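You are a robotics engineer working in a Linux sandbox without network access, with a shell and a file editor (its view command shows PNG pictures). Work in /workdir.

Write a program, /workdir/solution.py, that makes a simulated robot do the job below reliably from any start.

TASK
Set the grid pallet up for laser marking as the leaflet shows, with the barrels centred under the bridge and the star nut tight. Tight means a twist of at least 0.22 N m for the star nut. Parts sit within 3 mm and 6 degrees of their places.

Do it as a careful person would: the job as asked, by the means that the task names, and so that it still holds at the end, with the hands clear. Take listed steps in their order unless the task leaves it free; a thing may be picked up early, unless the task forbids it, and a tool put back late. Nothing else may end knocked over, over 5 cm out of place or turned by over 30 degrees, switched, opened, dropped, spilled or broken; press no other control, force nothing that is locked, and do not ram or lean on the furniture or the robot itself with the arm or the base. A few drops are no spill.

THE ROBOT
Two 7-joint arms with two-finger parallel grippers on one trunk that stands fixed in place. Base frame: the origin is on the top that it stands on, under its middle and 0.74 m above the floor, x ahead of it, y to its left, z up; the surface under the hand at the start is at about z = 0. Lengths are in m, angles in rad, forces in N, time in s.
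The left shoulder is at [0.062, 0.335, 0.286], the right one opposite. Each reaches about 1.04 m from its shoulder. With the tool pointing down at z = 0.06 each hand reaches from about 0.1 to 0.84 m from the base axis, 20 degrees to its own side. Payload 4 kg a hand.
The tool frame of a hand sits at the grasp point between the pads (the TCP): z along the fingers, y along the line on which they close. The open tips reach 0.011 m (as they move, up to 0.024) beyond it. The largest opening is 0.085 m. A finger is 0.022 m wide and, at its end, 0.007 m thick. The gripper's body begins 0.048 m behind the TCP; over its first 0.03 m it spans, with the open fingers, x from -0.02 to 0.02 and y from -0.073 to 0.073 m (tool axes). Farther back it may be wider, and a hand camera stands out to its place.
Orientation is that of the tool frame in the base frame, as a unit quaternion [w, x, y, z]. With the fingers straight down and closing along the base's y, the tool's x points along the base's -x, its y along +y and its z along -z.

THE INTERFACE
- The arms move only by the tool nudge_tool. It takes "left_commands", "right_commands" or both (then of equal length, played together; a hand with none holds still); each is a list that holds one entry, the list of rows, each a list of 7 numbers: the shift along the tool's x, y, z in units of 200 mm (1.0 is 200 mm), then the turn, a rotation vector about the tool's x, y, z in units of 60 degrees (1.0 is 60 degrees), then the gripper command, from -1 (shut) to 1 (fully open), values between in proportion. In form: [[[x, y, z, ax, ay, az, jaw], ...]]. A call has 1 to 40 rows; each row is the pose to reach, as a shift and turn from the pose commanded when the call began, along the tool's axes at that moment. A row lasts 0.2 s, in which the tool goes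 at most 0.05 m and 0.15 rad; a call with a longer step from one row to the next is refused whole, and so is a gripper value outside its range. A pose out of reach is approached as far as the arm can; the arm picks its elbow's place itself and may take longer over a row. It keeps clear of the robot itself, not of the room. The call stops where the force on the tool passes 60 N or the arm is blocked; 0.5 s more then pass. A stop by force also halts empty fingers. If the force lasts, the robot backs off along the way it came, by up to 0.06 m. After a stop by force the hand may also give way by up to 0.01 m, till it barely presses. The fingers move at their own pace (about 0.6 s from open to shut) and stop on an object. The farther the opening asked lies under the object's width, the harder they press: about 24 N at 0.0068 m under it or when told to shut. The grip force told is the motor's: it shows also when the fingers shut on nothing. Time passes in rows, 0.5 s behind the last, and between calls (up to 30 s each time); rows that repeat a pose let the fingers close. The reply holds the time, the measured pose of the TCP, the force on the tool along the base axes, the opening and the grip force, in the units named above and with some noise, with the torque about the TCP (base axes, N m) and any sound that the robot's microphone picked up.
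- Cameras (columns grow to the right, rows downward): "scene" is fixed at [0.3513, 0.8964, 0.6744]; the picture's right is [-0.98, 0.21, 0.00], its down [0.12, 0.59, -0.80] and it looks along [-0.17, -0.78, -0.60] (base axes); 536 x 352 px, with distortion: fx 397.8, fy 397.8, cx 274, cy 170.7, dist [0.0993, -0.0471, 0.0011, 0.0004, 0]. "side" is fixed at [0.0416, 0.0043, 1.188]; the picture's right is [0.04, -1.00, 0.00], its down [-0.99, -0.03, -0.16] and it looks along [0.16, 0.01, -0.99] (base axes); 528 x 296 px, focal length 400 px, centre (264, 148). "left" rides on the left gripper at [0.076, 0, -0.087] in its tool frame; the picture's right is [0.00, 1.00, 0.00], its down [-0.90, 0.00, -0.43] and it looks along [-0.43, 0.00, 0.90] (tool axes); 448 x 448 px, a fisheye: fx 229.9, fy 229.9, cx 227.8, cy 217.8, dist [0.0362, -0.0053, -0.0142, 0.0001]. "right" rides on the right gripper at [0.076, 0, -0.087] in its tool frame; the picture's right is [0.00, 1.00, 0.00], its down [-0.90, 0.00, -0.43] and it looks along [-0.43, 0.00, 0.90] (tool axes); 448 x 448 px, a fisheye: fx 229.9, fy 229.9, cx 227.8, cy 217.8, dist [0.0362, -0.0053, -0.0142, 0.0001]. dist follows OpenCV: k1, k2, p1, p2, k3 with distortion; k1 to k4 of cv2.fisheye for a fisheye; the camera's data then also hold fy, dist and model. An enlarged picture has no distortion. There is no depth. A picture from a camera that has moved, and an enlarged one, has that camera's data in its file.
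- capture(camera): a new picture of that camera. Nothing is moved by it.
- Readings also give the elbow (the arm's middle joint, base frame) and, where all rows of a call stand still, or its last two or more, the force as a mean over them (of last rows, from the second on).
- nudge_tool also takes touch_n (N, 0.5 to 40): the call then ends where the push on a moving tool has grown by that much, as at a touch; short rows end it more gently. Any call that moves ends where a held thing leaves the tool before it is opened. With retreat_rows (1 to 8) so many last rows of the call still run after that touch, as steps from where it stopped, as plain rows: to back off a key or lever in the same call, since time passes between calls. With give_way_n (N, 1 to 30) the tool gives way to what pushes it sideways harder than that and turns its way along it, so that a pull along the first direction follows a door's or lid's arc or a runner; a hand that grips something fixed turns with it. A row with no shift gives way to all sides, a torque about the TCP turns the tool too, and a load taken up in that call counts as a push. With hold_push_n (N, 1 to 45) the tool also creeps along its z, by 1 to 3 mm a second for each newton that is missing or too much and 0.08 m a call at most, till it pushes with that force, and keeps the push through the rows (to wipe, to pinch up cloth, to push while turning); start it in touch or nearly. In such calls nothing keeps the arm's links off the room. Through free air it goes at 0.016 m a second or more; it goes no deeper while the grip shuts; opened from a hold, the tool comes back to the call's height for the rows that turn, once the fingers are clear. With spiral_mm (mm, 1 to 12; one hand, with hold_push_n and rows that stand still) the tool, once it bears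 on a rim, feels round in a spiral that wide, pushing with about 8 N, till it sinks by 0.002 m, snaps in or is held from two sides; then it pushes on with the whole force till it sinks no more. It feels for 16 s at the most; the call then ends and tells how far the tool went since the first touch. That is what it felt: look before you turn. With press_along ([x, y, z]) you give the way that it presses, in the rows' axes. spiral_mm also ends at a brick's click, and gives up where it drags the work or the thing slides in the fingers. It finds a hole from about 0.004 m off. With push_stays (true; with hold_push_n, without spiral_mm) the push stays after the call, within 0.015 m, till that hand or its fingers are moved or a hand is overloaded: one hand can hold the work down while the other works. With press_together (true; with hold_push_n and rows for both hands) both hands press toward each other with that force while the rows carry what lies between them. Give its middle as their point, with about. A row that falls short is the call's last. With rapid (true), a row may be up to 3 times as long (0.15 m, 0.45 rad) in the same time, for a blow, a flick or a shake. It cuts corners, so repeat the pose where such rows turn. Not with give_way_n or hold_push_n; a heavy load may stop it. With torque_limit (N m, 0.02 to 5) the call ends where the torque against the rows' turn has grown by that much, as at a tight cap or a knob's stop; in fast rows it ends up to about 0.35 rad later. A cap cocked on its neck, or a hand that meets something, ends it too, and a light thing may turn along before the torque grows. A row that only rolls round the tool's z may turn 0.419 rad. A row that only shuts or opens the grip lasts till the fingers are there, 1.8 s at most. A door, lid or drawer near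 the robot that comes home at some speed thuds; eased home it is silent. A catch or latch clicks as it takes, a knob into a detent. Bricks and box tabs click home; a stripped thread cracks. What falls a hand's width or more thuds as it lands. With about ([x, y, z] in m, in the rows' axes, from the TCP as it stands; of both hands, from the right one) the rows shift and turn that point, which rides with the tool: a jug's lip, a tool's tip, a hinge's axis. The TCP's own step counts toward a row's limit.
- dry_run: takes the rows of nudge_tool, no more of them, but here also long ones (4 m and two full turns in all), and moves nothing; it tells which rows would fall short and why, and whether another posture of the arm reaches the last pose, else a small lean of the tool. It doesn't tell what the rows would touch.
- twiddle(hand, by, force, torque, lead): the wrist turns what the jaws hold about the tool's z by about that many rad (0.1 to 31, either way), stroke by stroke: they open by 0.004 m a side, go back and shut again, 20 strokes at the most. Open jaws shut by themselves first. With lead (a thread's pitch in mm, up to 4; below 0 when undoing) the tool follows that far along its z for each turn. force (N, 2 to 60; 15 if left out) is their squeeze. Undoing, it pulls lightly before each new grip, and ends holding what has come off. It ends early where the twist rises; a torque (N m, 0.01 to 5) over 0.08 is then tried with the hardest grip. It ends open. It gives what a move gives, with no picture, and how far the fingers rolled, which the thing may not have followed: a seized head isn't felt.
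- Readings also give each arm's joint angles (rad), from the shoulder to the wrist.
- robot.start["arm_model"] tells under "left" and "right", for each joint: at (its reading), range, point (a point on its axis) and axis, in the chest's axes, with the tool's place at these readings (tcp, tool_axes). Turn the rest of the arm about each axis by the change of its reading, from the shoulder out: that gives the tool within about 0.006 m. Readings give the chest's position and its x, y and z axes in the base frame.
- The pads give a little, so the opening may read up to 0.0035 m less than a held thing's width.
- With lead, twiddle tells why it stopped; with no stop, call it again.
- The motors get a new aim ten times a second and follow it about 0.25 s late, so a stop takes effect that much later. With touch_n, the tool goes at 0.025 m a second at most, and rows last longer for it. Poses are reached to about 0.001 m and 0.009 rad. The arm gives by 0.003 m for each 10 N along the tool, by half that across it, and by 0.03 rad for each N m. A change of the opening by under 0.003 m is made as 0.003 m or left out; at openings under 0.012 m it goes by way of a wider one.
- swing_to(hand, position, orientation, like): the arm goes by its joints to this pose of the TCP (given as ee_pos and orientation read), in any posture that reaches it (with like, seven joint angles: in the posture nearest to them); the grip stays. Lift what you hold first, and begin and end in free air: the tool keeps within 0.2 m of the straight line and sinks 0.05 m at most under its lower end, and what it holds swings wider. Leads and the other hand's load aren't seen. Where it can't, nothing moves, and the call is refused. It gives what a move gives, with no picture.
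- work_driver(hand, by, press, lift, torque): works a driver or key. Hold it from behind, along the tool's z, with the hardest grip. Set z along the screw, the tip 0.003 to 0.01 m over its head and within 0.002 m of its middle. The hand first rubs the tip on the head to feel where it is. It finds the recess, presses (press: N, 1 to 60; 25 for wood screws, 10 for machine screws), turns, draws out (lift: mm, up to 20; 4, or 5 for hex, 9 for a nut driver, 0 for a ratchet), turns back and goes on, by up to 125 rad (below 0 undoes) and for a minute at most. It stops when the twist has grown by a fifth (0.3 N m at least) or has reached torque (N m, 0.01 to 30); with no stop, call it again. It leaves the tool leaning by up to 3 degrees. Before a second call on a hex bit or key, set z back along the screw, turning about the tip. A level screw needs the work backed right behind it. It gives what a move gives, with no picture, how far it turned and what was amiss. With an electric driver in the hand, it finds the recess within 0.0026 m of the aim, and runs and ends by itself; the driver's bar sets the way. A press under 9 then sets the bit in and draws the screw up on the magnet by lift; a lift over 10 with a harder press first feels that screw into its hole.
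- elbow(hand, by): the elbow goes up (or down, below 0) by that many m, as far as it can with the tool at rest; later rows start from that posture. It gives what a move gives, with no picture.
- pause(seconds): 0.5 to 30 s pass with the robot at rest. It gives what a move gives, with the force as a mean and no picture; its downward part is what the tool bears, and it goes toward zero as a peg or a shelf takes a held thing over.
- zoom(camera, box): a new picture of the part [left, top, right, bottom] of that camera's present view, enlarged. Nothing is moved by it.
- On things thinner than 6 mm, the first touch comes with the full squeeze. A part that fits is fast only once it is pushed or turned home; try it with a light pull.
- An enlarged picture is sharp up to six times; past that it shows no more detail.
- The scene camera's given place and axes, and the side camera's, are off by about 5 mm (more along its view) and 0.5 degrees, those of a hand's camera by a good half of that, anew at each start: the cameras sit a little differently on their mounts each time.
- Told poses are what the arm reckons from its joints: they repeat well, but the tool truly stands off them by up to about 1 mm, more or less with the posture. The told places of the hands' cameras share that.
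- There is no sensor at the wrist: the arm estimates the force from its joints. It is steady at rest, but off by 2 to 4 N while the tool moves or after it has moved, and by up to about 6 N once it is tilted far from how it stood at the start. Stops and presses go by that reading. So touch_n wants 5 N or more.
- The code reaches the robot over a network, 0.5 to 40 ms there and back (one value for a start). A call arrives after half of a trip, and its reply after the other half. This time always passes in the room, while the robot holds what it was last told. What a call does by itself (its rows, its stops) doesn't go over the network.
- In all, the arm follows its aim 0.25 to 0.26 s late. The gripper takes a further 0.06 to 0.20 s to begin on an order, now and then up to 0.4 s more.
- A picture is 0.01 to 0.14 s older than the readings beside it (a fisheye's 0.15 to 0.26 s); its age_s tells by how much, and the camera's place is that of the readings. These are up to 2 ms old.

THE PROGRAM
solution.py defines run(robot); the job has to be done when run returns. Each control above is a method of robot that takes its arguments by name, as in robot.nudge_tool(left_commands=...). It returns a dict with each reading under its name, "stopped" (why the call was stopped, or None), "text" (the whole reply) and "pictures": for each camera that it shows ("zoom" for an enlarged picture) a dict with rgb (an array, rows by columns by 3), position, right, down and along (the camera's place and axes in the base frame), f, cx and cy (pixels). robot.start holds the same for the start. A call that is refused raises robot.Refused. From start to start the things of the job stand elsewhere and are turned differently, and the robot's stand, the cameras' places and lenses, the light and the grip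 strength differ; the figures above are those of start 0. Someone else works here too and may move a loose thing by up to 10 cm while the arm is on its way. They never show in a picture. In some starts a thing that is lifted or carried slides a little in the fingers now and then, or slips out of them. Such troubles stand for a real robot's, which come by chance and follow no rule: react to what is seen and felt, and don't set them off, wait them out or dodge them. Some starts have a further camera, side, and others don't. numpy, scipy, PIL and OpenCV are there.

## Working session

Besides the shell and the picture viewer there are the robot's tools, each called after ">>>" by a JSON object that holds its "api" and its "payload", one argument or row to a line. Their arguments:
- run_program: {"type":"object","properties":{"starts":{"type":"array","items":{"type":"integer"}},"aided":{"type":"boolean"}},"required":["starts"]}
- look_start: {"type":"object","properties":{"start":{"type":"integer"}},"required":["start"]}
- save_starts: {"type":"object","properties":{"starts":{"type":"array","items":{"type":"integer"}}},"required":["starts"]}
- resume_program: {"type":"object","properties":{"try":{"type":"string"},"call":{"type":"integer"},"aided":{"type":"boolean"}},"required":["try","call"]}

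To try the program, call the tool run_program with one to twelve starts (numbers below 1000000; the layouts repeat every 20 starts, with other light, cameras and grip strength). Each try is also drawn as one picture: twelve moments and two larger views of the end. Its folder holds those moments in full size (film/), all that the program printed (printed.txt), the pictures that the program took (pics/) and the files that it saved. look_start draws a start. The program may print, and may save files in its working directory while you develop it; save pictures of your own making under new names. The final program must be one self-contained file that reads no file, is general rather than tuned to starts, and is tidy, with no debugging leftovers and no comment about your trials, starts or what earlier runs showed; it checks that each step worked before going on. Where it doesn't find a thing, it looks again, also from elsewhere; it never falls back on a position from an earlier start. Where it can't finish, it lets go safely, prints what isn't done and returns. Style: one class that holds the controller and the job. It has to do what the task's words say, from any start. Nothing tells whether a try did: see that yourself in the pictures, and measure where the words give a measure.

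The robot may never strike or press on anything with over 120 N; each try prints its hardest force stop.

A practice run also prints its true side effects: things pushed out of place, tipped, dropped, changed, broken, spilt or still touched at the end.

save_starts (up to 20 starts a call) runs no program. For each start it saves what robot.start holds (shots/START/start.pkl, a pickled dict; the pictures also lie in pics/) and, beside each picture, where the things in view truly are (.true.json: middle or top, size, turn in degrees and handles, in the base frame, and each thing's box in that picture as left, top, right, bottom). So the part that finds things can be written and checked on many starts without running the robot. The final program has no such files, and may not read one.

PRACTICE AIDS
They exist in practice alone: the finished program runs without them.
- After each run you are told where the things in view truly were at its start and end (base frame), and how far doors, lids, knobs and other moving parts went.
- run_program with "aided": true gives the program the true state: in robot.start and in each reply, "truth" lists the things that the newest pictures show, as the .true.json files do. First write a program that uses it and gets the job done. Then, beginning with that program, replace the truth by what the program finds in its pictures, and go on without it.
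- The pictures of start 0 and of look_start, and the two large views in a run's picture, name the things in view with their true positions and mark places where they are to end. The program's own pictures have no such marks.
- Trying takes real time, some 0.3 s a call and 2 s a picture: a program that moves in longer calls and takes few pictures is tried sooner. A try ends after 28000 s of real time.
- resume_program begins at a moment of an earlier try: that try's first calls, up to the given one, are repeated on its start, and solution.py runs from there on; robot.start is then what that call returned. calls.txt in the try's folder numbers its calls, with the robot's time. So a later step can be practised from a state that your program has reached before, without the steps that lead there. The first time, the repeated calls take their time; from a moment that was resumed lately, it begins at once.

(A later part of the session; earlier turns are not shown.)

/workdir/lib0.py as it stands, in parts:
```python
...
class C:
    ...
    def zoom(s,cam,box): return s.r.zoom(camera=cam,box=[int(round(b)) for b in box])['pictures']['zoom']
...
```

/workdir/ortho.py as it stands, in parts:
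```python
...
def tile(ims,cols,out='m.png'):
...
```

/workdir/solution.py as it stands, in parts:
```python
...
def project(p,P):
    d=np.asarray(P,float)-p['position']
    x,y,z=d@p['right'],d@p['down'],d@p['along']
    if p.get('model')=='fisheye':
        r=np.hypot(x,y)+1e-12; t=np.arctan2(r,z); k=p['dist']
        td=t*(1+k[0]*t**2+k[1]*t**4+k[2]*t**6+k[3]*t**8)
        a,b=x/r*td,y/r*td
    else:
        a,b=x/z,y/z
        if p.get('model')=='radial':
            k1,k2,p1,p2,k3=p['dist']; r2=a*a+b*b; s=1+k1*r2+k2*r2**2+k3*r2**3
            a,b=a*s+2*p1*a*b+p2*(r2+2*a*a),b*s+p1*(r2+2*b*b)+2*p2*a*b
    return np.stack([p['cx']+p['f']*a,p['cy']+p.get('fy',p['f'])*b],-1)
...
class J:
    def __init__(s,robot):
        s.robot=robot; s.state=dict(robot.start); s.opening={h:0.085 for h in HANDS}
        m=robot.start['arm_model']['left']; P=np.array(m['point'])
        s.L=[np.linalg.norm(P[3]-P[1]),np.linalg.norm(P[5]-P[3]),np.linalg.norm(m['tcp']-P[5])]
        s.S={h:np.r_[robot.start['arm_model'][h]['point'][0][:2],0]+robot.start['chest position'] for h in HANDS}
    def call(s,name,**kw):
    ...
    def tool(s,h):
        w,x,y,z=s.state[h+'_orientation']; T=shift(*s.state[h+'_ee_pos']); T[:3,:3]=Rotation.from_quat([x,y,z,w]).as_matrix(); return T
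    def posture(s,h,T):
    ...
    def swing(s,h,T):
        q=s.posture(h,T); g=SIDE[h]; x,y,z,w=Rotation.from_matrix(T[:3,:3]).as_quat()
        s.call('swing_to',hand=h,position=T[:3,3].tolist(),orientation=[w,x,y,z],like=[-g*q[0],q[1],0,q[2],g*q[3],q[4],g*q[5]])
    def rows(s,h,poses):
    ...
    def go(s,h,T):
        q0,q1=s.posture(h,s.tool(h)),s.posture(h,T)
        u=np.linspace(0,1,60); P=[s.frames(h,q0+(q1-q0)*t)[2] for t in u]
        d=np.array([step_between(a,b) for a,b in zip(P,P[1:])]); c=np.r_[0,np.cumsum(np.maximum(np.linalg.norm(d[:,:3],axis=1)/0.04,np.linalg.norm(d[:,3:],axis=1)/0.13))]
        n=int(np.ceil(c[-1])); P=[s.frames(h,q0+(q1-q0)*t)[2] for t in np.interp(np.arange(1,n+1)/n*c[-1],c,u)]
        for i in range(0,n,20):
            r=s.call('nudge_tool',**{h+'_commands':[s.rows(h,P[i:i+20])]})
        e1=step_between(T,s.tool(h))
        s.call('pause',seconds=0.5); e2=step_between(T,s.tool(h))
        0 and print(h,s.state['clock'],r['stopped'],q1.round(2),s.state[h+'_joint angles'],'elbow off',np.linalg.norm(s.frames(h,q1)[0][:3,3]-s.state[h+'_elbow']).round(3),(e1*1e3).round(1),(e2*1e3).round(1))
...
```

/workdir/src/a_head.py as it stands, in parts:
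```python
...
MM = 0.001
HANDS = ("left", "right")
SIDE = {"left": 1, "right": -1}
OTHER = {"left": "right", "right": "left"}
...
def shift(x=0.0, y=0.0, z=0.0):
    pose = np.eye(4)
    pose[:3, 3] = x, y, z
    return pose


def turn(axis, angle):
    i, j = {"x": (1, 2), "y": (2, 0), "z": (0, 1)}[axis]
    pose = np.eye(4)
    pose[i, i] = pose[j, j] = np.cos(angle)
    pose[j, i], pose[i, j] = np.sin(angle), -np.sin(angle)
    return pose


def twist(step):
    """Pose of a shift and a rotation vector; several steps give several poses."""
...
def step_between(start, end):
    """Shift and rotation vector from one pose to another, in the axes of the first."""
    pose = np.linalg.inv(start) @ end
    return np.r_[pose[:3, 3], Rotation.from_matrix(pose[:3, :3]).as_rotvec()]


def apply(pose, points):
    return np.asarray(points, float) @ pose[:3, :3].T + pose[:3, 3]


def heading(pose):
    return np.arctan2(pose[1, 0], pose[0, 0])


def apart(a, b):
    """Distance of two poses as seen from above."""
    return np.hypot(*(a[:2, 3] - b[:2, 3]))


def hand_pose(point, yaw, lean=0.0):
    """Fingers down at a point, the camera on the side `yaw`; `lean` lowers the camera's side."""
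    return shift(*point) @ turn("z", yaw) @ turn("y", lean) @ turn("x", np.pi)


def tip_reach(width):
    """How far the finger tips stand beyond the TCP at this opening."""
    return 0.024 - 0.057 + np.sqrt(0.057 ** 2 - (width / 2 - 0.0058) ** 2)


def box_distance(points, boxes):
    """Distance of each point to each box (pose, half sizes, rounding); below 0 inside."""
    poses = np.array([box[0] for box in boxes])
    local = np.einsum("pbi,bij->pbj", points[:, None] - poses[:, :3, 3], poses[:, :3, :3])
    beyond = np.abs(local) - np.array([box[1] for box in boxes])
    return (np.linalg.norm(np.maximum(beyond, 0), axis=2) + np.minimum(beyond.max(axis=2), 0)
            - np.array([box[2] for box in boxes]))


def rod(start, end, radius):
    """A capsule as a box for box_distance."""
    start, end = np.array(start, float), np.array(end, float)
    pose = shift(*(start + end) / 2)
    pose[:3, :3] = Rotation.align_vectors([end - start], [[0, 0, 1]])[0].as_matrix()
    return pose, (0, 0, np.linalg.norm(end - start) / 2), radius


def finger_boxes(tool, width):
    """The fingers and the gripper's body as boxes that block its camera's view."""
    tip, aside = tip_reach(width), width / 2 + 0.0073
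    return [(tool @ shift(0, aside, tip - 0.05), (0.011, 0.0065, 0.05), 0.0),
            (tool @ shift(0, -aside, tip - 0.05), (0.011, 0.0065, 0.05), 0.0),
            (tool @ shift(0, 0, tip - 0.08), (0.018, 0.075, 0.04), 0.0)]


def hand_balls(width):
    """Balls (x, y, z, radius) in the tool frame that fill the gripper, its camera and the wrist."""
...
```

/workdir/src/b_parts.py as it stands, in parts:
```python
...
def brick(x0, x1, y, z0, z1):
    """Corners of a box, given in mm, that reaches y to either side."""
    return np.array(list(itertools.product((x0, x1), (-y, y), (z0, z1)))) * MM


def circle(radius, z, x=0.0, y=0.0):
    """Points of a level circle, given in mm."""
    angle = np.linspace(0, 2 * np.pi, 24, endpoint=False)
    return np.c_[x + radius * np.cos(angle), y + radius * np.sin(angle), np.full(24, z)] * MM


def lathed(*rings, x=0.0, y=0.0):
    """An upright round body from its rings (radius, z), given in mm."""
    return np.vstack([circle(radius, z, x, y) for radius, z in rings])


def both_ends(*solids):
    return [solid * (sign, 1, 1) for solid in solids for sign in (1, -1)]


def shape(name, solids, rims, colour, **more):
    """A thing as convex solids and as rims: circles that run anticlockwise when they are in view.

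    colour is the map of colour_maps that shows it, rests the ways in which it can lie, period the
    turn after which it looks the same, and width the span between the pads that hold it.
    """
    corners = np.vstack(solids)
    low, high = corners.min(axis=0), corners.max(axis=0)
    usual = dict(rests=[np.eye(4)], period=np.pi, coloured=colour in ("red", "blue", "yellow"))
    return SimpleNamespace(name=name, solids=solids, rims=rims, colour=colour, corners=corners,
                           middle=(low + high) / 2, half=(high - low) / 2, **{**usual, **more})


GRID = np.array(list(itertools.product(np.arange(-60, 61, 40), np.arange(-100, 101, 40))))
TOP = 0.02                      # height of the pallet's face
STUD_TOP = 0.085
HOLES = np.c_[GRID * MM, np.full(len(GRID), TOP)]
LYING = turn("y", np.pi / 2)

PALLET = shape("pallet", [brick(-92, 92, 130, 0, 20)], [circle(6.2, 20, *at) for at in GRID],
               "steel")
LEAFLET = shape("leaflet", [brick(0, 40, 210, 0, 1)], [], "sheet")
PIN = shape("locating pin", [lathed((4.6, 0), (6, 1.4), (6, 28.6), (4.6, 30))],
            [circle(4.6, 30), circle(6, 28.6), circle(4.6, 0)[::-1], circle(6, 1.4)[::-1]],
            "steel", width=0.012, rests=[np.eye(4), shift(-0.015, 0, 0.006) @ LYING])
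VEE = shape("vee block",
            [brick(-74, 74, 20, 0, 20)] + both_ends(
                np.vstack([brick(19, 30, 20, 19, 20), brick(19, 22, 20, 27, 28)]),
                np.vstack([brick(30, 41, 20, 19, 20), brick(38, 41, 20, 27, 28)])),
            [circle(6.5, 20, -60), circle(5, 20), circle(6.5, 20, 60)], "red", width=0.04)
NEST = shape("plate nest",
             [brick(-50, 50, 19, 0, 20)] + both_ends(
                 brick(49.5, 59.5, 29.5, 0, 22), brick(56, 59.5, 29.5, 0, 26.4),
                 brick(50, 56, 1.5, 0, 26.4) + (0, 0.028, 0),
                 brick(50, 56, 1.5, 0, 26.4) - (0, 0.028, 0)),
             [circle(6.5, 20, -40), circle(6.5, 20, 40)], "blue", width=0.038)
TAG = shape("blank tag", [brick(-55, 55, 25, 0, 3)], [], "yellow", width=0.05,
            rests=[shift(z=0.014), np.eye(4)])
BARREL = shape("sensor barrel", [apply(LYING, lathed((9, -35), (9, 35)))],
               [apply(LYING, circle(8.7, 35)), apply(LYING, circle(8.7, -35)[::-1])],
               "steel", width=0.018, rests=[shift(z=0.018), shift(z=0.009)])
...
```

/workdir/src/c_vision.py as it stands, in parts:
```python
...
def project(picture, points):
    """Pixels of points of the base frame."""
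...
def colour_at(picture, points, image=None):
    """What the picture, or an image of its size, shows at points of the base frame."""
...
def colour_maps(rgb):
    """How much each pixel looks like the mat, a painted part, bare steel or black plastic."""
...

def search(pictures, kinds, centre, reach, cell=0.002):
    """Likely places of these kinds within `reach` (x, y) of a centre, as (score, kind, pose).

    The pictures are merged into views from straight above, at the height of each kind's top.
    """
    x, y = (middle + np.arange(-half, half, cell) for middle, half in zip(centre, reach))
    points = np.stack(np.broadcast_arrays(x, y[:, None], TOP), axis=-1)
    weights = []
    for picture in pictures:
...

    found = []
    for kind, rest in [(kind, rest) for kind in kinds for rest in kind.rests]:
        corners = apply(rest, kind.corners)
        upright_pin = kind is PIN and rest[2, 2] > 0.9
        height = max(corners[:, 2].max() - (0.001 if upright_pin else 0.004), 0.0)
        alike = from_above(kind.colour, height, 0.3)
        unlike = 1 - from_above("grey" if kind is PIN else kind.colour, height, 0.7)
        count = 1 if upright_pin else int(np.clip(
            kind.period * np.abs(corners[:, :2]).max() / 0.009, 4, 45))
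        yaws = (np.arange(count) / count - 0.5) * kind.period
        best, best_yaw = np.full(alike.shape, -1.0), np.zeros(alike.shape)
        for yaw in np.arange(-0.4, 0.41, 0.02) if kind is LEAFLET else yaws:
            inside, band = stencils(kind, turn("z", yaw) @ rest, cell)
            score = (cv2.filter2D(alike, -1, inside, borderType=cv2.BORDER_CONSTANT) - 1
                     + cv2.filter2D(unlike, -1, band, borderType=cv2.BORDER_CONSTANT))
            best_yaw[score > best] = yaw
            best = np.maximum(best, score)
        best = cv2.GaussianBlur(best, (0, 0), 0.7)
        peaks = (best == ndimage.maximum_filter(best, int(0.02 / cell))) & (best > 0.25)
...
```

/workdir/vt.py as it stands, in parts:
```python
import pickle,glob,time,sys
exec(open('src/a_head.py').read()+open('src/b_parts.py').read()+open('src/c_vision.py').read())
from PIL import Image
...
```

View /workdir/m.png

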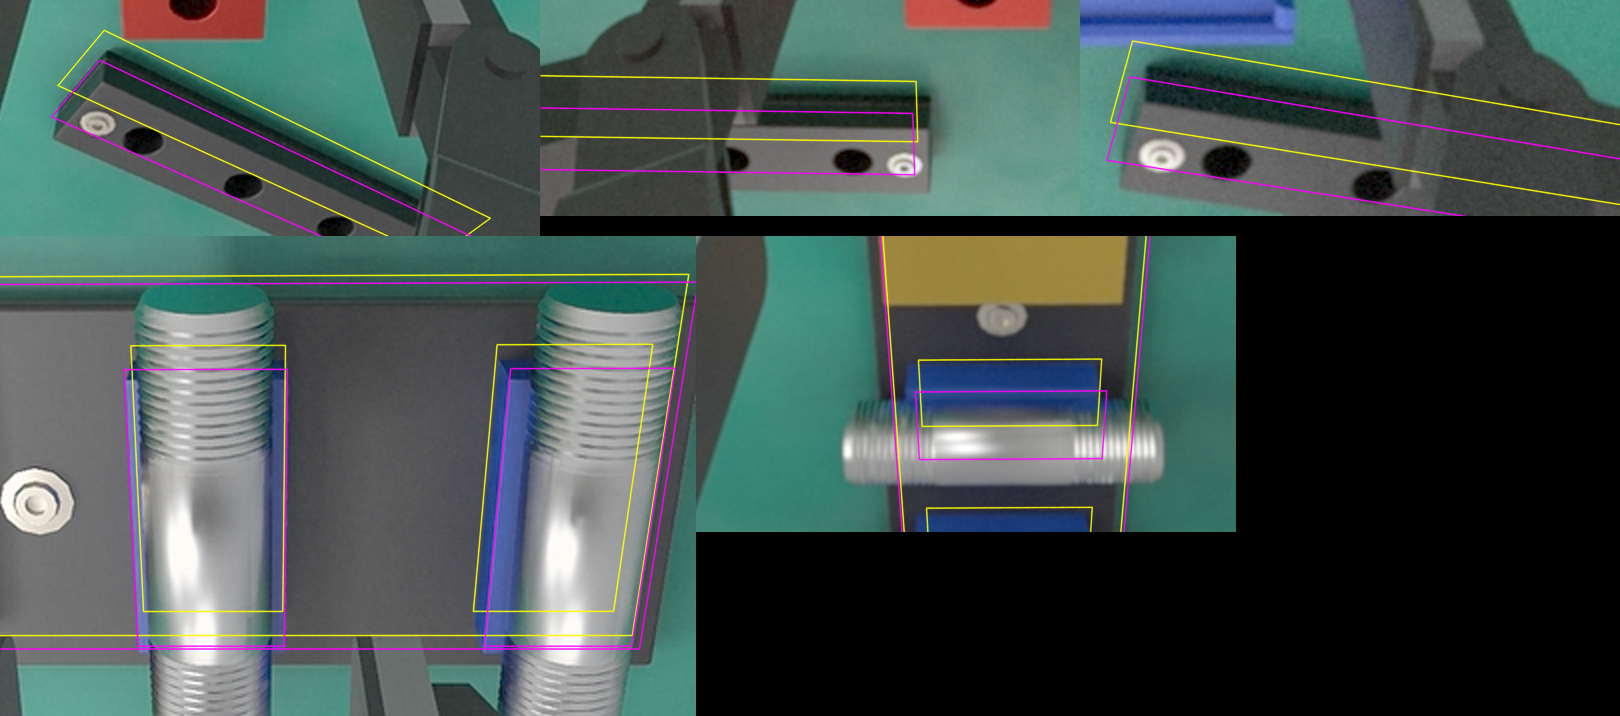

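```bash
cd /workdir && python3 - <<'E'
s=open('src/b_parts.py').read()
a=s.index('def shape(')
s=s[:a]+'''def shape(name, solids, rims, colour, **more):
    """A thing as convex solids and as rims: circles that run anticlockwise when they are in view.

    colour is the map of colour_maps that shows it, rests are the ways in which it can lie, and
    period is the turn after which it looks the same. The pads hold it across `width`, with their
    tips at one of the `floors` above its underside, at one of the `offsets` along it.
    """
    corners = np.vstack(solids)
    low, high = corners.min(axis=0), corners.max(axis=0)
    usual = dict(rests=[np.eye(4)], period=np.pi, rounding=0.0, offsets=[0.0],
                 coloured=colour in ("red", "blue", "yellow"))
    return SimpleNamespace(name=name, solids=solids, rims=rims, colour=colour, corners=corners,
                           middle=(low + high) / 2, half=(high - low) / 2, **{**usual, **more})


def boxes_of(kind, pose):
    """A thing as boxes for box_distance."""
    solids = [kind.corners] if kind.rounding else kind.solids
    return [(pose @ shift(*(solid.min(axis=0) + solid.max(axis=0)) / 2),
             np.ptp(solid, axis=0) / 2 - kind.rounding, kind.rounding) for solid in solids]


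def either_way(*offsets):
    return [0.0] + [sign * offset for offset in offsets for sign in (1, -1)]


GRID = np.array(list(itertools.product(np.arange(-60, 61, 40), np.arange(-100, 101, 40))))
TOP = 0.02                      # height of the pallet's face
STUD_TOP = 0.085
HOLES = np.c_[GRID * MM, np.full(len(GRID), TOP)]
LYING = turn("y", np.pi / 2)

PALLET = shape("pallet", [brick(-92, 92, 130, 0, 20), brick(-12, 12, 152, 0, 9)],
               [circle(6.2, 20, *at) for at in GRID], "steel")
LEAFLET = shape("leaflet", [brick(0, 40, 210, 0, 1)], [], "sheet")
RACK = shape("pin rack", [brick(-85, 85, 15, 0, 13)], [], "grey")
TRAY = shape("tray", [brick(-108, 108, 30, 0, 5)], [], "sheet")
PIN = shape("locating pin", [lathed((4.6, 0), (6, 1.4), (6, 28.6), (4.6, 30))],
            [circle(4.6, 30), circle(6, 28.6), circle(4.6, 0)[::-1], circle(6, 1.4)[::-1]],
            "steel", width=0.012, floors=[0.018], rounding=0.004, period=np.pi / 8,
            rests=[np.eye(4), shift(-0.015, 0, 0.006) @ LYING])
VEE = shape("vee block",
            [brick(-74, 74, 20, 0, 20)] + both_ends(
                np.vstack([brick(19, 30, 20, 19, 20), brick(19, 22, 20, 27, 28)]),
                np.vstack([brick(30, 41, 20, 19, 20), brick(38, 41, 20, 27, 28)])),
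            [circle(6.5, 20, -60), circle(5, 20), circle(6.5, 20, 60)], "red", width=0.04,
            floors=[0.005, 0.013], offsets=either_way(0.015, 0.03))
NEST = shape("plate nest",
             [brick(-50, 50, 19, 0, 20)] + both_ends(
                 brick(49.5, 59.5, 29.5, 0, 22), brick(56, 59.5, 29.5, 0, 26.4),
                 brick(50, 56, 1.5, 0, 26.4) + (0, 0.028, 0),
                 brick(50, 56, 1.5, 0, 26.4) - (0, 0.028, 0)),
             [circle(6.5, 20, -40), circle(6.5, 20, 40)], "blue", width=0.038,
             floors=[0.005, 0.013], offsets=either_way(0.02))
TAG = shape("blank tag", [brick(-55, 55, 25, 0, 3)], [], "yellow", width=0.05, floors=[-0.005],
            rests=[shift(z=0.014), np.eye(4)])
BARREL = shape("sensor barrel", [apply(LYING, lathed((9, -35), (9, 35)))],
               [apply(LYING, circle(8.7, 35)), apply(LYING, circle(8.7, -35)[::-1])],
               "steel", width=0.018, floors=[0.005], offsets=either_way(0.01, 0.018),
               rounding=0.007, rests=[shift(z=0.018), shift(z=0.009)])
BRIDGE = shape("clamp bridge", [brick(-47, 47, 10, 9, 19)] + both_ends(brick(40, 47, 10, 0, 10)),
               [circle(4.8, 19), brick(-47, 47, 10, 19, 19)[[0, 4, 6, 2]]], "dark", width=0.02,
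               floors=[0.007, 0.013], offsets=either_way(0.015, 0.03))
NUT = shape("star nut",
            [lathed((9, 0), (9, 11)), lathed((12.5, 10), (12.5, 24), (11.3, 25))] + [
                lathed((6, 10), (6, 22.5), (4.5, 24), x=13 * np.cos(at), y=13 * np.sin(at))
                for at in np.arange(6) * np.pi / 3],
            [], "yellow", width=0.0345, floors=[0.009], rounding=0.01, period=np.pi / 3)
KIT = [(VEE, 1), (NEST, 1), (TAG, 1), (NUT, 1), (BARREL, 2), (BRIDGE, 1), (PIN, 4)]
'''
open('src/b_parts.py','w').write(s)
s=open('src/c_vision.py').read()
s=s.replace('''        count = 1 if upright_pin else int(np.clip(
            kind.period * np.abs(corners[:, :2]).max() / 0.009, 4, 45))
        yaws = (np.arange(count) / count - 0.5) * kind.period
''','''        period = np.pi if kind is PIN else kind.period
        count = 1 if upright_pin else max(int(period * np.abs(corners[:, :2]).max() / 0.008), 6)
        yaws = (np.arange(count) / count - 0.5) * period
''')
open('src/c_vision.py','w').write(s)
E
cat > src/d_job.py <<'E'

# ----------------------------------------------------------------------------------------- job

CRUISE = 0.16                   # height of the TCP on its way over the bench
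OPEN = 0.085
LEANS = either_way(0.12, 0.25, 0.4, 0.6, 0.8)
LOOKOUTS = [(0.0, 0.36), (-0.6, 0.42), (-1.15, 0.3), (1.1, 0.3)]    # outward bearing and radius


def hover(pose):
    """Where the hand stands to look at what it takes or has left at this pose."""
    return shift(z=0.035) @ pose @ shift(z=-0.04)


def lifted(pose, height):
    return shift(z=max(height - pose[2, 3], 0.0)) @ pose


def lean_of(pose):
    return np.arctan2(-pose[2, 0], -pose[2, 2])


def alike(kind, pose, period=None):
    """All poses in which a part sits as it does in this one."""
    poses = [pose @ turn("z", yaw) for yaw in np.arange(0, 2 * np.pi - 0.01, period or kind.period)]
    if kind is PIN:
        poses += [other @ shift(z=0.03) @ turn("x", np.pi) for other in poses]
    return poses


class PalletJob:
    """Drives the two arms and sets the pallet up."""

    def __init__(self, robot):
        self.robot = robot
        self.readings = dict(robot.start)
        model = robot.start["arm_model"]
        axes = [*model["left"]["point"][1::2], model["left"]["tcp"]]
        self.links = np.linalg.norm(np.diff(axes, axis=0), axis=1)
        self.shoulder = {hand: np.add([*model[hand]["point"][0][:2], 0],
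                                      robot.start["chest position"]) for hand in HANDS}
        self.opening = {hand: OPEN for hand in HANDS}
        self.correction = {hand: np.eye(4) for hand in HANDS}     # of the told camera pose
        self.gain = {hand: np.ones(3) for hand in HANDS}          # white balance
        self.pallet = {}            # its pose, as each hand finds it
        self.tall = [rod((0, 0, 0), (0, 0, 0.05), 0.05), rod((0, 0, 0.09), (-0.16, 0, 0.73), 0.025),
                     (shift(-0.012, 0, 0.085), (0.088, 0.03, 0.01), 0.0)]
        self.tall += [rod(point * (1, 1, 0), point, 0.052) for point in self.shoulder.values()]
        self.low = []               # boxes of the pallet, its stud, the rack and the tray
        self.keep_out = []          # boxes in which no loose part can lie
        self.things = []
        self.held = None

    # ------------------------------------------------------------------------------------ arms

    def call(self, control, **arguments):
        reply = getattr(self.robot, control)(**arguments)
        self.readings.update(reply)
        return reply

    def tool(self, hand):
        pose = shift(*self.readings[hand + "_ee_pos"])
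        pose[:3, :3] = Rotation.from_quat(np.roll(self.readings[hand + "_orientation"], -1)).as_matrix()
        return pose

    def wrist(self, pose):
        return pose[:3, 3] - self.links[2] * pose[:3, 2]

    def posture(self, hand, pose):
        """Bearing, lift, bend and the three wrist angles that give this pose with the elbow up."""
        upper, fore, _ = self.links
        reach = self.wrist(pose) - self.shoulder[hand]
        bend = np.arccos(np.clip((reach @ reach - upper ** 2 - fore ** 2) / (2 * upper * fore), -1, 1))
        bearing = np.arctan2(reach[1], reach[0])
        lift = (np.arctan2(np.hypot(*reach[:2]), reach[2])
                - np.arctan2(fore * np.sin(bend), upper + fore * np.cos(bend)))
        rest = turn("y", -lift - bend) @ turn("z", -bearing) @ pose @ turn("z", np.pi)
        return np.array([bearing, lift, bend, np.arctan2(rest[1, 2], rest[0, 2]),
                         np.arccos(rest[2, 2]), np.arctan2(rest[2, 1], -rest[2, 0])])

    def joint_room(self, hand, pose):
        """How far the joint nearest to the end of its range is from it."""
        _, _, bend, roll, pitch, spin = self.posture(hand, pose)
        return min(2.5 - bend, bend - 0.3, 2.0 - pitch, pitch - 0.15, 2.9 - abs(roll), 2.9 - abs(spin))

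    def elbow(self, hand, pose):
        bearing, lift = self.posture(hand, pose)[:2]
        return self.shoulder[hand] + apply(turn("z", bearing) @ turn("y", lift), (0, 0, self.links[0]))

    def arm_rods(self, hand, pose):
        elbow, wrist = self.elbow(hand, pose), self.wrist(pose)
        return [rod(self.shoulder[hand], elbow, 0.055), rod(elbow, wrist, 0.055),
                rod(wrist, pose[:3, 3], 0.1)]

    def obstacles(self, hand, but=None):
        """What this hand must keep clear of while the other one is parked."""
        boxes = self.tall + self.low + self.arm_rods(OTHER[hand], self.lookout(OTHER[hand], -1))
        for thing in self.things:
            if thing is not but and thing is not self.held:
                boxes += boxes_of(thing.kind, thing.pose)
        return packed(boxes)

    def gaps(self, hand, poses, width, obstacles):
        """Room left between each obstacle, the bench last, and the hand and forearm at these poses."""
        balls, centres = hand_balls(width), []
        for pose in poses:
            centres += [apply(pose, balls[:, :3]),
                        np.linspace(self.wrist(pose), self.elbow(hand, pose), 4)]
        centres = np.vstack(centres)
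        radii = np.tile(np.r_[balls[:, 3], np.full(4, 0.05)], len(poses))
        room = box_distance(centres, obstacles) - 1.3 * radii[:, None]
        return np.r_[room.min(axis=0), (centres[:, 2] - 1.5 * radii)[radii > 0.01].min()]

    def lookout(self, hand, index):
        """A pose high over the bench; the last of them is the hand's parking place."""
        bearing, radius = LOOKOUTS[index]
        bearing *= SIDE[hand]
        x, y = self.shoulder[hand][:2] + radius * np.array([np.cos(bearing), np.sin(bearing)])
        return hand_pose((x, y, 0.3), bearing)

    def swing(self, hand, pose):
        """Goes to a pose by the joints, which brings the elbow up."""
        bearing, lift, bend, roll, pitch, spin = self.posture(hand, pose)
        side = SIDE[hand]
        self.call("swing_to", hand=hand, position=pose[:3, 3].tolist(),
                  orientation=np.roll(Rotation.from_matrix(pose[:3, :3]).as_quat(), 1).tolist(),
                  like=[-side * bearing, lift, 0.0, bend, side * roll, pitch, side * spin])

    def follow(self, hand, poses, **options):
        """Plays poses as rows; tells whether they ran to their end."""
        for first in range(0, len(poses), 40):
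            tool = self.tool(hand)
            rows = [[*(step_between(tool, pose) / np.repeat([0.2, np.pi / 3], 3)).tolist(),
                     2 * self.opening[hand] / OPEN - 1] for pose in poses[first:first + 40]]
            if self.call("nudge_tool", **{hand + "_commands": [rows]}, **options)["stopped"]:
                return False
        return True

    def slide(self, hand, goal, pace=0.02, **options):
        """Goes straight to a pose, by `pace` a row."""
        start = self.tool(hand)
        step = step_between(start, goal)
        count = int(max(np.linalg.norm(step[:3]) / pace, np.linalg.norm(step[3:]) / 0.1)) + 1
        return self.follow(hand, start @ twist(np.linspace(0, step, count + 1)[1:]), **options)

    def settle(self, hand, goal):
        """Goes to a pose nearby and works off what the arm misses it by."""
        for _ in range(4):
            miss = step_between(self.tool(hand), goal)
            if np.linalg.norm(miss[:3]) < 0.0003 and np.linalg.norm(miss[3:]) < 0.004:
                break
            if not self.slide(hand, goal, 0.01):
                break

    def set_jaws(self, hand, width):
        self.opening[hand] = min(width, OPEN)
        self.follow(hand, [self.tool(hand)] * 2)

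    def arc(self, hand, start, goal, inward, upward):
        """Poses round the shoulder from one pose to another, bowed inward and upward."""
        def polar(pose):
            x, y, z = self.wrist(pose) - self.shoulder[hand]
            bearing = np.arctan2(y, x)
            return bearing, np.hypot(x, y), z, heading(turn("z", -bearing) @ pose), lean_of(pose)

        ends, poses = np.array([polar(start), polar(goal)]), []
        for share in np.linspace(0, 1, 25):
            bearing, radius, z, yaw, lean = ends[0] + share * (ends[1] - ends[0])
            bow = min(2 * np.sin(np.pi * share), 1.0)
            radius = max(radius - bow * inward, min(radius, 0.27))
            wrist = self.shoulder[hand] + (radius * np.cos(bearing), radius * np.sin(bearing),
                                           z + bow * upward)
            poses.append(hand_pose(wrist, bearing + yaw, lean) @ shift(z=self.links[2]))
        return [start] + poses[1:-1] + [goal]

    def travel(self, hand, goal):
        """Rises, goes round what is in the way and comes down to a pose; tells whether it got there."""
        other = OTHER[hand]
        if apart(self.tool(other), self.lookout(other, -1)) > 0.02 and self.pallet:
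            self.park(other)
        start, obstacles = self.tool(hand), self.obstacles(hand)
        near = apart(start, goal) < 0.015 and np.linalg.norm(step_between(start, goal)[3:]) < 0.2
        best = -np.inf, []
        for inward, upward in itertools.product((0, 0.06, 0.14, -0.08), (0, 0.06, 0.14)):
            if near or best[0] > 0.01:
                break
            way = self.arc(hand, lifted(start, CRUISE), lifted(goal, CRUISE), inward, upward)
            room = min(self.gaps(hand, way[1:-1], OPEN if self.held else self.opening[hand],
                                 obstacles).min(),
                       0.02 + min(self.joint_room(hand, pose) for pose in way) / 5)
            best = max(best, (room, way), key=lambda option: option[0])
        way = [start] + best[1] + [goal]
        steps = np.array([step_between(a, b) for a, b in zip(way, way[1:])])
        rows = np.r_[0, np.cumsum(np.maximum(np.linalg.norm(steps[:, :3], axis=1) / 0.036,
                                             np.linalg.norm(steps[:, 3:], axis=1) / 0.125) + 1e-6)]
        count = int(rows[-1]) + 3
        speed = np.minimum(np.minimum(np.arange(count), np.arange(count)[::-1]) + 1, 3)
        places = np.interp(np.cumsum(speed) / speed.sum() * rows[-1], rows, np.arange(len(way)))
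        legs = np.minimum(places.astype(int), len(steps) - 1)
        done = self.follow(hand, [way[leg] @ twist(steps[leg] * (place - leg))
                                  for leg, place in zip(legs, places)])
        return done and np.linalg.norm(step_between(self.tool(hand), goal)[:3]) < 0.006

    def park(self, hand):
        self.travel(hand, self.lookout(hand, -1))

    # --------------------------------------------------------------------------------- looking

    def picture(self, hand, data):
        """A picture with its camera's true pose and colours, and with what blocks its view."""
        pose = np.eye(4)
        pose[:3] = np.c_[data["right"], data["down"], data["along"], data["position"]]
        if "tool" not in data:
            data["tool"], data["width"] = self.tool(hand), self.readings[hand + "_width"]
        rgb = np.float32(data["rgb"] * self.gain[hand])
        return SimpleNamespace(
            hand=hand, data=data, rgb=rgb, maps=colour_maps(rgb), f=data["f"], cx=data["cx"],
            cy=data["cy"], fisheye=data["dist"] if data.get("model") == "fisheye" else None,
            pose=pose @ self.correction[hand],
            blinds=finger_boxes(data["tool"], data["width"]) + self.tall)

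    def look(self, hand, points=None):
        """A picture of the hand's camera, enlarged round the points if there are any."""
        self.call("pause", seconds=0.5)
        if points is None:
            return self.picture(hand, dict(self.robot.capture(camera=hand)["pictures"][hand]))
        view = self.first_views[hand]
        pixels = project(view, apply(view.data["tool"] @ np.linalg.inv(self.tool(hand)), points))
        size = np.array(view.rgb.shape[1::-1]) - 1
        low, high = np.clip(pixels.min(axis=0), 0, size), np.clip(pixels.max(axis=0), 0, size)
        half = np.clip(max(high - low) / 2 + 8, 38, 150)
        middle = np.clip((low + high) / 2, half, size - half)
        box = [int(value) for value in (*(middle - half), *(middle + half))]
        return self.picture(hand, dict(self.robot.zoom(camera=hand, box=box)["pictures"]["zoom"]))

    def look_round(self):
        """Pictures of the whole bench."""
        pictures = []
        for hand in HANDS:
            for index in range(len(LOOKOUTS)):
                self.travel(hand, self.lookout(hand, index))
                pictures.append(self.look(hand))
        return pictures

    def find_bench(self):
        """Finds the pallet, the leaflet and the parts, and calibrates the cameras."""
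        self.first_views = {hand: self.picture(hand, dict(self.robot.start["pictures"][hand]))
                            for hand in HANDS}
        for hand in HANDS:
            self.swing(hand, self.lookout(hand, 0))
        pictures = self.look_round()
        places = search(pictures, [PALLET], (0.35, 0.0), (0.3, 0.5), 0.003)
        if not places:
            raise RuntimeError("the pallet was not found")
        pallet = places[0][2]
        x, y = pallet[:2, 3]
        for picture in pictures:
            picture.blinds += boxes_of(PALLET, pallet)
        places = search(pictures, [LEAFLET], (x + 0.2, y), (0.15, 0.5), 0.003)
        self.tall.append((shift(x + 0.375, y, 0.5), (0.02, 1.0, 0.5), 0.0))      # the wall
        for _, _, leaflet in places[:1]:
            self.tall.append((leaflet @ turn("y", 0.5) @ shift(z=0.15), (0, 0.21, 0.15), 0.003))
            self.keep_out.append((leaflet @ shift(0.1), (0.1, 0.21, 0.05), 0.003))
        self.low += boxes_of(PALLET, pallet)
        for hand in HANDS[::-1]:
            self.calibrate(hand, pallet)
        self.low = boxes_of(PALLET, self.pallet["left"])
        self.keep_out.append((self.pallet["left"], PALLET.half + (0, -0.02, 0.05), 0.0))
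        pictures = [self.picture(picture.hand, picture.data) for picture in pictures]
        for kind in (RACK, TRAY):
            for _, _, pose in search(pictures, [kind], (x - 0.04, y), (0.33, 0.58), 0.003):
                if self.vacant(kind, pose):
                    self.low += boxes_of(kind, pose)
                    break
        self.find_parts(pictures)

    def calibrate(self, hand, pallet):
        """Looks at the hole grid from three sides for the camera's true pose and the pallet's."""
        bearing = np.arctan2(*(pallet[:3, 3] - self.shoulder[hand])[1::-1])
        views = []
        for yaw, height in ((-1.8, 0.22), (0.0, 0.16), (1.8, 0.22)):
            self.travel(hand, hand_pose((*pallet[:2, 3], height), bearing + yaw) @ shift(-0.04))
            picture = self.look(hand, apply(pallet, HOLES * (1.1, 1.1, 1)))
            seen, share = fit(picture, PALLET, pallet, pallet, (0.014, 0.014, 0, 0, 0, 0.06),
                              (0.02, 0.02, 0.02, 0.03, 0.03, 0.1))
            if share > 0.35:
                views.append((picture, seen))
        if len(views) < 2:
            raise RuntimeError("the pallet's holes could not be made out")

        def misses(guess):
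            grid = apply(shift(*guess[6:8]) @ turn("z", guess[8]), HOLES)
            result = [guess[:3] / 0.004, guess[3:6] / 0.006]
            for picture, seen in views:
                camera = picture.pose @ twist(guess[:6])
                rays = apply(np.linalg.inv(picture.pose) @ seen, HOLES) @ camera[:3, :3].T
                met = camera[:3, 3] + rays * (TOP - camera[2, 3]) / rays[:, 2:]
                result.append((met - grid)[:, :2].ravel() / MM)
            return np.concatenate(result)

        best = least_squares(misses, np.r_[np.zeros(6), pallet[:2, 3], heading(pallet)], x_scale=MM).x
        self.correction[hand] = twist(best[:6])
        self.pallet[hand] = shift(*best[6:8]) @ turn("z", best[8])
        face = np.median([colour_at(picture, apply(seen, HOLES + (0.015, 0.015, 0)))
                          for picture, seen in views], axis=(0, 1))
        self.gain[hand] = face.mean() / face
        rings = np.stack([circle(9, 20, *at) for at in GRID])
        tints = []
        for picture, seen in views:
            red, _, blue = np.moveaxis(colour_at(picture, apply(seen, rings)).mean(axis=1), -1, 0)
            tints.append(np.log(red / blue))
        self.by_tint = HOLES[np.argsort(np.median(tints, axis=0))]      # from blue to red

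    def vacant(self, kind, pose):
        """Whether a thing could lie here, beside all that is known."""
        boxes = self.keep_out + self.low + self.tall
        boxes += [box for thing in self.things for box in boxes_of(thing.kind, thing.pose)]
        return box_distance(apply(pose, [kind.middle]), packed(boxes)).min() > min(kind.half) - MM

    def find_parts(self, pictures, centre=None, reach=(0.33, 0.58)):
        """Adds the parts that are missing from the list and that these pictures show."""
        centre = self.pallet["left"][:2, 3] - (0.04, 0) if centre is None else centre
        for kind, count in KIT:
            missing = count - sum(thing.kind is kind for thing in self.things)
            for _, _, pose in search(pictures, [kind], centre, reach) if missing else []:
                if missing and self.vacant(kind, pose):
                    self.things.append(SimpleNamespace(kind=kind, pose=pose, placed=False))
                    missing -= 1

    def measure(self, hand, thing, span=0.008):
        """Takes a close look at a part; tells whether it lies about where it was thought to."""
        kind = thing.kind
        middle = shift(*apply(thing.pose, kind.middle))
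        picture = self.look(hand, apply(thing.pose, (kind.corners - kind.middle) * 1.2 + kind.middle))
        picture.blinds += [box for other in self.things if other is not thing
                           for box in boxes_of(other.kind, other.pose)]
        yaw = 0 if kind is PIN and thing.pose[2, 2] > 0.9 else min(0.008 / max(kind.half), 0.3)
        pose, share = fit(picture, kind, thing.pose, middle, (span, span, 0, 0, 0, yaw),
                          (0.02, 0.02, 0.0002, 0.002, 0.002, yaw + 0.001))
        if share > 0.4:
            thing.pose = pose
        return share > 0.4

    # -------------------------------------------------------------------------------- planning

    def cost(self, hand, pose, kind, openings, obstacles, aside=0.0):
        """How awkward it is to take or leave a part at this pose, and the best opening for it."""
        way = [pose, shift(z=0.012) @ pose, shift(z=0.035) @ pose, hover(pose),
               lifted(pose, CRUISE), lifted(hover(pose), CRUISE)]
        room = min(self.joint_room(hand, pose) for pose in way[:1] + way[3:])
        if room < 0:
            return np.inf, None
        best = np.inf, None
        for rank, extra in enumerate(openings):
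            width = kind.width + extra
            gaps = np.minimum(self.gaps(hand, way, width, obstacles),
                              self.gaps(hand, way[:1], kind.width, obstacles))
            crowding = (np.clip(1 - gaps / 0.01, 0, 1) ** 2).sum() + 3000 * max(-gaps.min(), 0)
            best = min(best, (crowding + 0.4 * rank, width))
            if crowding < 0.4:
                break
        return best[0] + max(1 - room / 0.4, 0) ** 2, best[1]

    def grips(self, thing):
        """Tool poses in which the pads hold a part, each with a cost for being lopsided."""
        kind, pose = thing.kind, thing.pose
        middle, bottom = apply(pose, kind.middle), apply(pose, kind.corners)[:, 2].min()
        yaws = heading(pose) + np.arange(0, 2 * np.pi - 0.01, kind.period)
        floors, offsets = kind.floors, kind.offsets
        if kind is PIN and pose[2, 2] < 0.9:
            yaws = heading(pose @ turn("y", -np.pi / 2)) + np.array([0, np.pi])
            floors, offsets = [0.0], either_way(0.008)
        for yaw, lean, offset, floor in itertools.product(yaws, LEANS, offsets, floors):
            pad = max(bottom + floor, 0.0008) + 0.006 * np.cos(lean) + 0.011 * abs(np.sin(lean))
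            tool = (hand_pose((middle[0] + offset * np.cos(yaw), middle[1] + offset * np.sin(yaw), pad),
                              yaw, lean) @ shift(z=0.006 - tip_reach(kind.width)))
            yield 3 * abs(lean) + 40 * abs(offset) + 150 * (floor - floors[0]), tool

    def best_release(self, hand, kind, grip, goals, obstacles):
        """The cheapest way to bring a part, held so, to one of these poses: (cost, pose, opening)."""
        best = np.inf, None, None
        for goal in goals:
            pose = goal @ grip
            if pose[2, 2] < -0.3 and best[0] > 0.05:
                cost, opening = self.cost(hand, pose, kind, (0.012, 0.006), obstacles)
                cost += 0.1 * abs(self.posture(hand, pose)[5]) + abs(lean_of(pose))
                if cost < best[0]:
                    best = cost, goal, opening
        return best

    def plan(self, thing, goals, upright=False):
        """The cheapest way to move a part to one of the goals, which are given for each hand."""
        kind, picks = thing.kind, []
        obstacles = {hand: self.obstacles(hand, but=thing) for hand in HANDS}
        grips = sorted(self.grips(thing), key=lambda grip: grip[0])
        best = SimpleNamespace(cost=np.inf)
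        for (cost, pose), hand in itertools.product(grips, HANDS):
            if cost > best.cost or upright and abs(lean_of(pose)) > 0.05:
                continue
            taking, opening = self.cost(hand, pose, kind, (0.02, 0.012, 0.006), obstacles[hand])
            away = step_between(self.tool(hand), hover(pose))
            cost += taking + 0.5 * min(np.linalg.norm(away[:3]), 0.6) + 0.1 * np.linalg.norm(away[3:])
            if cost < best.cost:
                grip = np.linalg.inv(thing.pose) @ pose
                leaving, goal, _ = self.best_release(hand, kind, grip, goals[hand], obstacles[hand])
                if cost + leaving < best.cost:
                    best = SimpleNamespace(cost=cost + leaving, hand=hand, pick=pose, grip=grip,
                                           opening=opening, goal=goal)
        return best

    def free_spots(self, thing):
        """Poses on the bare mat, near a part, from which it is easy to take."""
        kind, boxes = thing.kind, self.obstacles("left", but=thing)
        points = np.array([(x, self.pallet["left"][1, 3] + y, 0.015)
                           for x in np.arange(0.12, 0.53, 0.02) for y in np.arange(-0.46, 0.47, 0.02)])
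        room = box_distance(points, boxes).min(axis=1) - max(kind.half[:2])
        reach = np.min([np.abs(np.hypot(*(points - point)[:, :2].T) - 0.44)
                        for point in self.shoulder.values()], axis=0)
        merit = (np.minimum(room, 0.05) - np.maximum(reach - 0.16, 0)
                 - 0.05 * np.hypot(*(points - thing.pose[:3, 3])[:, :2].T))
        return alike(kind, shift(*points[merit.argmax(), :2], -kind.corners[:, 2].min()), np.pi / 8)

    # -------------------------------------------------------------------------------- handling

    def holds(self, hand, kind):
        return -0.005 < self.readings[hand + "_width"] - kind.width < 0.003

    def lose(self, hand, thing):
        """Strikes a part from the list and looks for it round where it was."""
        self.things.remove(thing) if False else None
        self.things = [other for other in self.things if other is not thing]
        self.held = None
        self.opening[hand] = OPEN
        self.travel(hand, lifted(self.tool(hand), 0.2))
        self.find_parts([self.look(hand)], thing.pose[:2, 3], (0.2, 0.2))

    def take(self, thing, place):
        """Goes to a part, measures it and grips it; gives the plan for it, or None."""
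        kind, measured = thing.kind, None
        for _ in range(5):
            goals = {hand: alike(kind, self.pallet[hand] @ place) for hand in HANDS}
            plan = self.plan(thing, goals, upright=kind is NUT)
            plan.final = True
            if plan.cost > 6:
                detour = self.plan(thing, dict.fromkeys(HANDS, self.free_spots(thing)))
                detour.final = False
                plan = detour if detour.cost + 4 < plan.cost else plan
            if plan.cost == np.inf:
                raise RuntimeError(f"the {kind.name} is out of reach")
            hand, above = plan.hand, hover(plan.pick)
            miss = step_between(self.tool(hand), above)
            if measured == hand and np.linalg.norm(miss[:3]) < 0.02 and np.linalg.norm(miss[3:]) < 0.4:
                break
            self.opening[hand] = min(kind.width + 0.03, OPEN)
            self.travel(hand, above)
            measured = hand
            if not self.measure(hand, thing):
                self.lose(hand, thing)
                return None
        self.opening[hand] = plan.opening
        top = apply(thing.pose, kind.corners)[:, 2].max()
        clear = shift(z=max(top - plan.pick[2, 3] + 0.034, 0.012)) @ plan.pick
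        self.slide(hand, clear)
        self.settle(hand, clear)
        self.slide(hand, plan.pick, 0.003, touch_n=8)
        if self.tool(hand)[2, 3] - plan.pick[2, 3] < 0.003:
            plan.grip = np.linalg.inv(thing.pose) @ self.tool(hand)
            self.set_jaws(hand, 0.0)
            if self.holds(hand, kind):
                self.held = thing
                return plan
            self.set_jaws(hand, plan.opening)
        self.slide(hand, shift(z=0.04) @ self.tool(hand))
        return None

    def measure_held(self, hand, kind, grip, goal, on_pallet):
        """How a part now sits in the fingers, and where its goal is in the same picture."""
        tool = self.tool(hand)
        expected = tool @ np.linalg.inv(grip)
        corners = (kind.corners - kind.middle) * 1.1 + kind.middle
        picture = self.look(hand, np.vstack([apply(expected, corners),
                                             apply(shift(z=-0.008) @ expected, corners)]))
        pads = tool @ shift(z=tip_reach(kind.width) - 0.006)
        pose, share = fit(picture, kind, expected, pads, (0.005, 0, 0.008, 0, 0.15, 0),
                          (0.004, 0.001, 0.004, 0.01, 0.08, 0.01))
        if share > 0.3:
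            grip = np.linalg.inv(pose) @ tool
        if on_pallet:
            pallet = self.pallet[hand]
            near = HOLES[np.hypot(*(apply(pallet, HOLES) - goal[:3, 3])[:, :2].T) < 0.07]
            picture = self.look(hand, apply(pallet, near))
            picture.blinds += boxes_of(kind, tool @ np.linalg.inv(grip)) + [
                box for thing in self.things if thing.placed for box in boxes_of(thing.kind, thing.pose)]
            seen, share = fit(picture, PALLET, pallet, shift(*goal[:3, 3]), (0.002, 0.002, 0, 0, 0, 0),
                              (0.002, 0.002, 0.0002, 0.001, 0.001, 0.01))
            if share > 0.3:
                goal = seen @ np.linalg.inv(pallet) @ goal
        return grip, goal

    def set_down(self, plan, thing, entry):
        """Carries the held part over its goal and lowers it by touch; tells whether it got there.

        `entry` is the height over the goal at which the part meets what it goes into or onto.
        """
        hand, kind, grip = plan.hand, thing.kind, plan.grip
        self.slide(hand, shift(z=0.03) @ self.tool(hand), 0.008)
        if self.holds(hand, kind):
            self.travel(hand, shift(z=entry + 0.02) @ plan.goal @ grip)
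        for attempt in range(3):
            if not self.holds(hand, kind):
                return False
            grip, goal = self.measure_held(hand, kind, grip, plan.goal, plan.final)
            seat = goal @ grip
            self.settle(hand, shift(z=entry + 0.004) @ seat)
            self.slide(hand, shift(z=-0.002) @ seat, 0.002, touch_n=6)
            if self.tool(hand)[2, 3] - seat[2, 3] < 0.002:
                thing.pose, plan.grip = goal, grip
                return self.holds(hand, kind)
            self.slide(hand, shift(z=entry + 0.02) @ seat, 0.008)
        raise RuntimeError(f"the {kind.name} does not go into its place")

    def let_go(self, hand, thing):
        """Opens the fingers as far as there is room and backs off to look."""
        tool = self.tool(hand)
        opening = self.cost(hand, tool, thing.kind, (0.012, 0.006), self.obstacles(hand))[1]
        self.set_jaws(hand, opening or thing.kind.width + 0.006)
        self.held = None
        self.slide(hand, shift(z=0.035) @ tool, 0.01)
        self.opening[hand] = min(thing.kind.width + 0.03, OPEN)
        self.slide(hand, hover(tool))

    def tighten(self, hand):
        for _ in range(8):
            reply = self.call("twiddle", hand=hand, by=31, torque=0.33, lead=1.25)
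            if "twist" in reply["text"]:
                break

    def put(self, kind, place, entry):
        """Brings a part of this kind to a place on the pallet."""
        for _ in range(8):
            loose = [thing for thing in self.things if thing.kind is kind and not thing.placed]
            if not loose:
                self.find_parts(self.look_round())
                continue
            thing = loose[0]
            plan = self.take(thing, place)
            if plan is None:
                continue
            if not self.set_down(plan, thing, entry if plan.final else 0.0):
                thing.pose = self.tool(plan.hand)
                self.lose(plan.hand, thing)
                continue
            if kind is NUT and plan.final:
                self.tighten(plan.hand)
            self.let_go(plan.hand, thing)
            self.measure(plan.hand, thing, 0.004)
            if plan.final:
                thing.placed = True
                return
        raise RuntimeError(f"the {kind.name} could not be put in its place")

    def steps(self):
        """The leaflet's steps as (kind, place on the pallet, entry height)."""
        blue, red = self.by_tint[:2], self.by_tint[-2:]
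        vee, nest = (shift(*pair.mean(axis=0)) @ turn("z", np.arctan2(*(pair[1] - pair[0])[1::-1]))
                     for pair in (red, blue))
        stud = apply(self.pallet["left"], red.mean(axis=0))
        self.low.append(rod(stud, (*stud[:2], STUD_TOP - 0.004), 0.004))
        steps = [(PIN, shift(*hole) @ shift(z=-0.015), 0.015) for hole in (*red, *blue)]
        steps += [(VEE, vee, STUD_TOP - TOP), (NEST, nest, 0.015), (TAG, nest @ shift(z=0.022), 0.005)]
        steps += [(BARREL, vee @ shift(x, 0, 0.033) @ turn("z", np.pi / 2), 0.004)
                  for x in (0.03, -0.03)]
        return steps + [(BRIDGE, vee @ shift(z=0.033), STUD_TOP - TOP - 0.042),
                        (NUT, vee @ shift(z=STUD_TOP - TOP), 0.0)]

    def run(self):
        try:
            self.find_bench()
            for step in self.steps():
                self.put(*step)
        except (RuntimeError, self.robot.Refused) as trouble:
            print("Not done:", trouble)
        for hand in HANDS:
            self.park(hand)


def run(robot):
    PalletJob(robot).run()
E
python3 - <<'E'
s=open('/workdir/src/a_head.py').read()
a=s.index('def box_distance'); b=s.index('def rod')
s=s[:a]+'''def packed(boxes):
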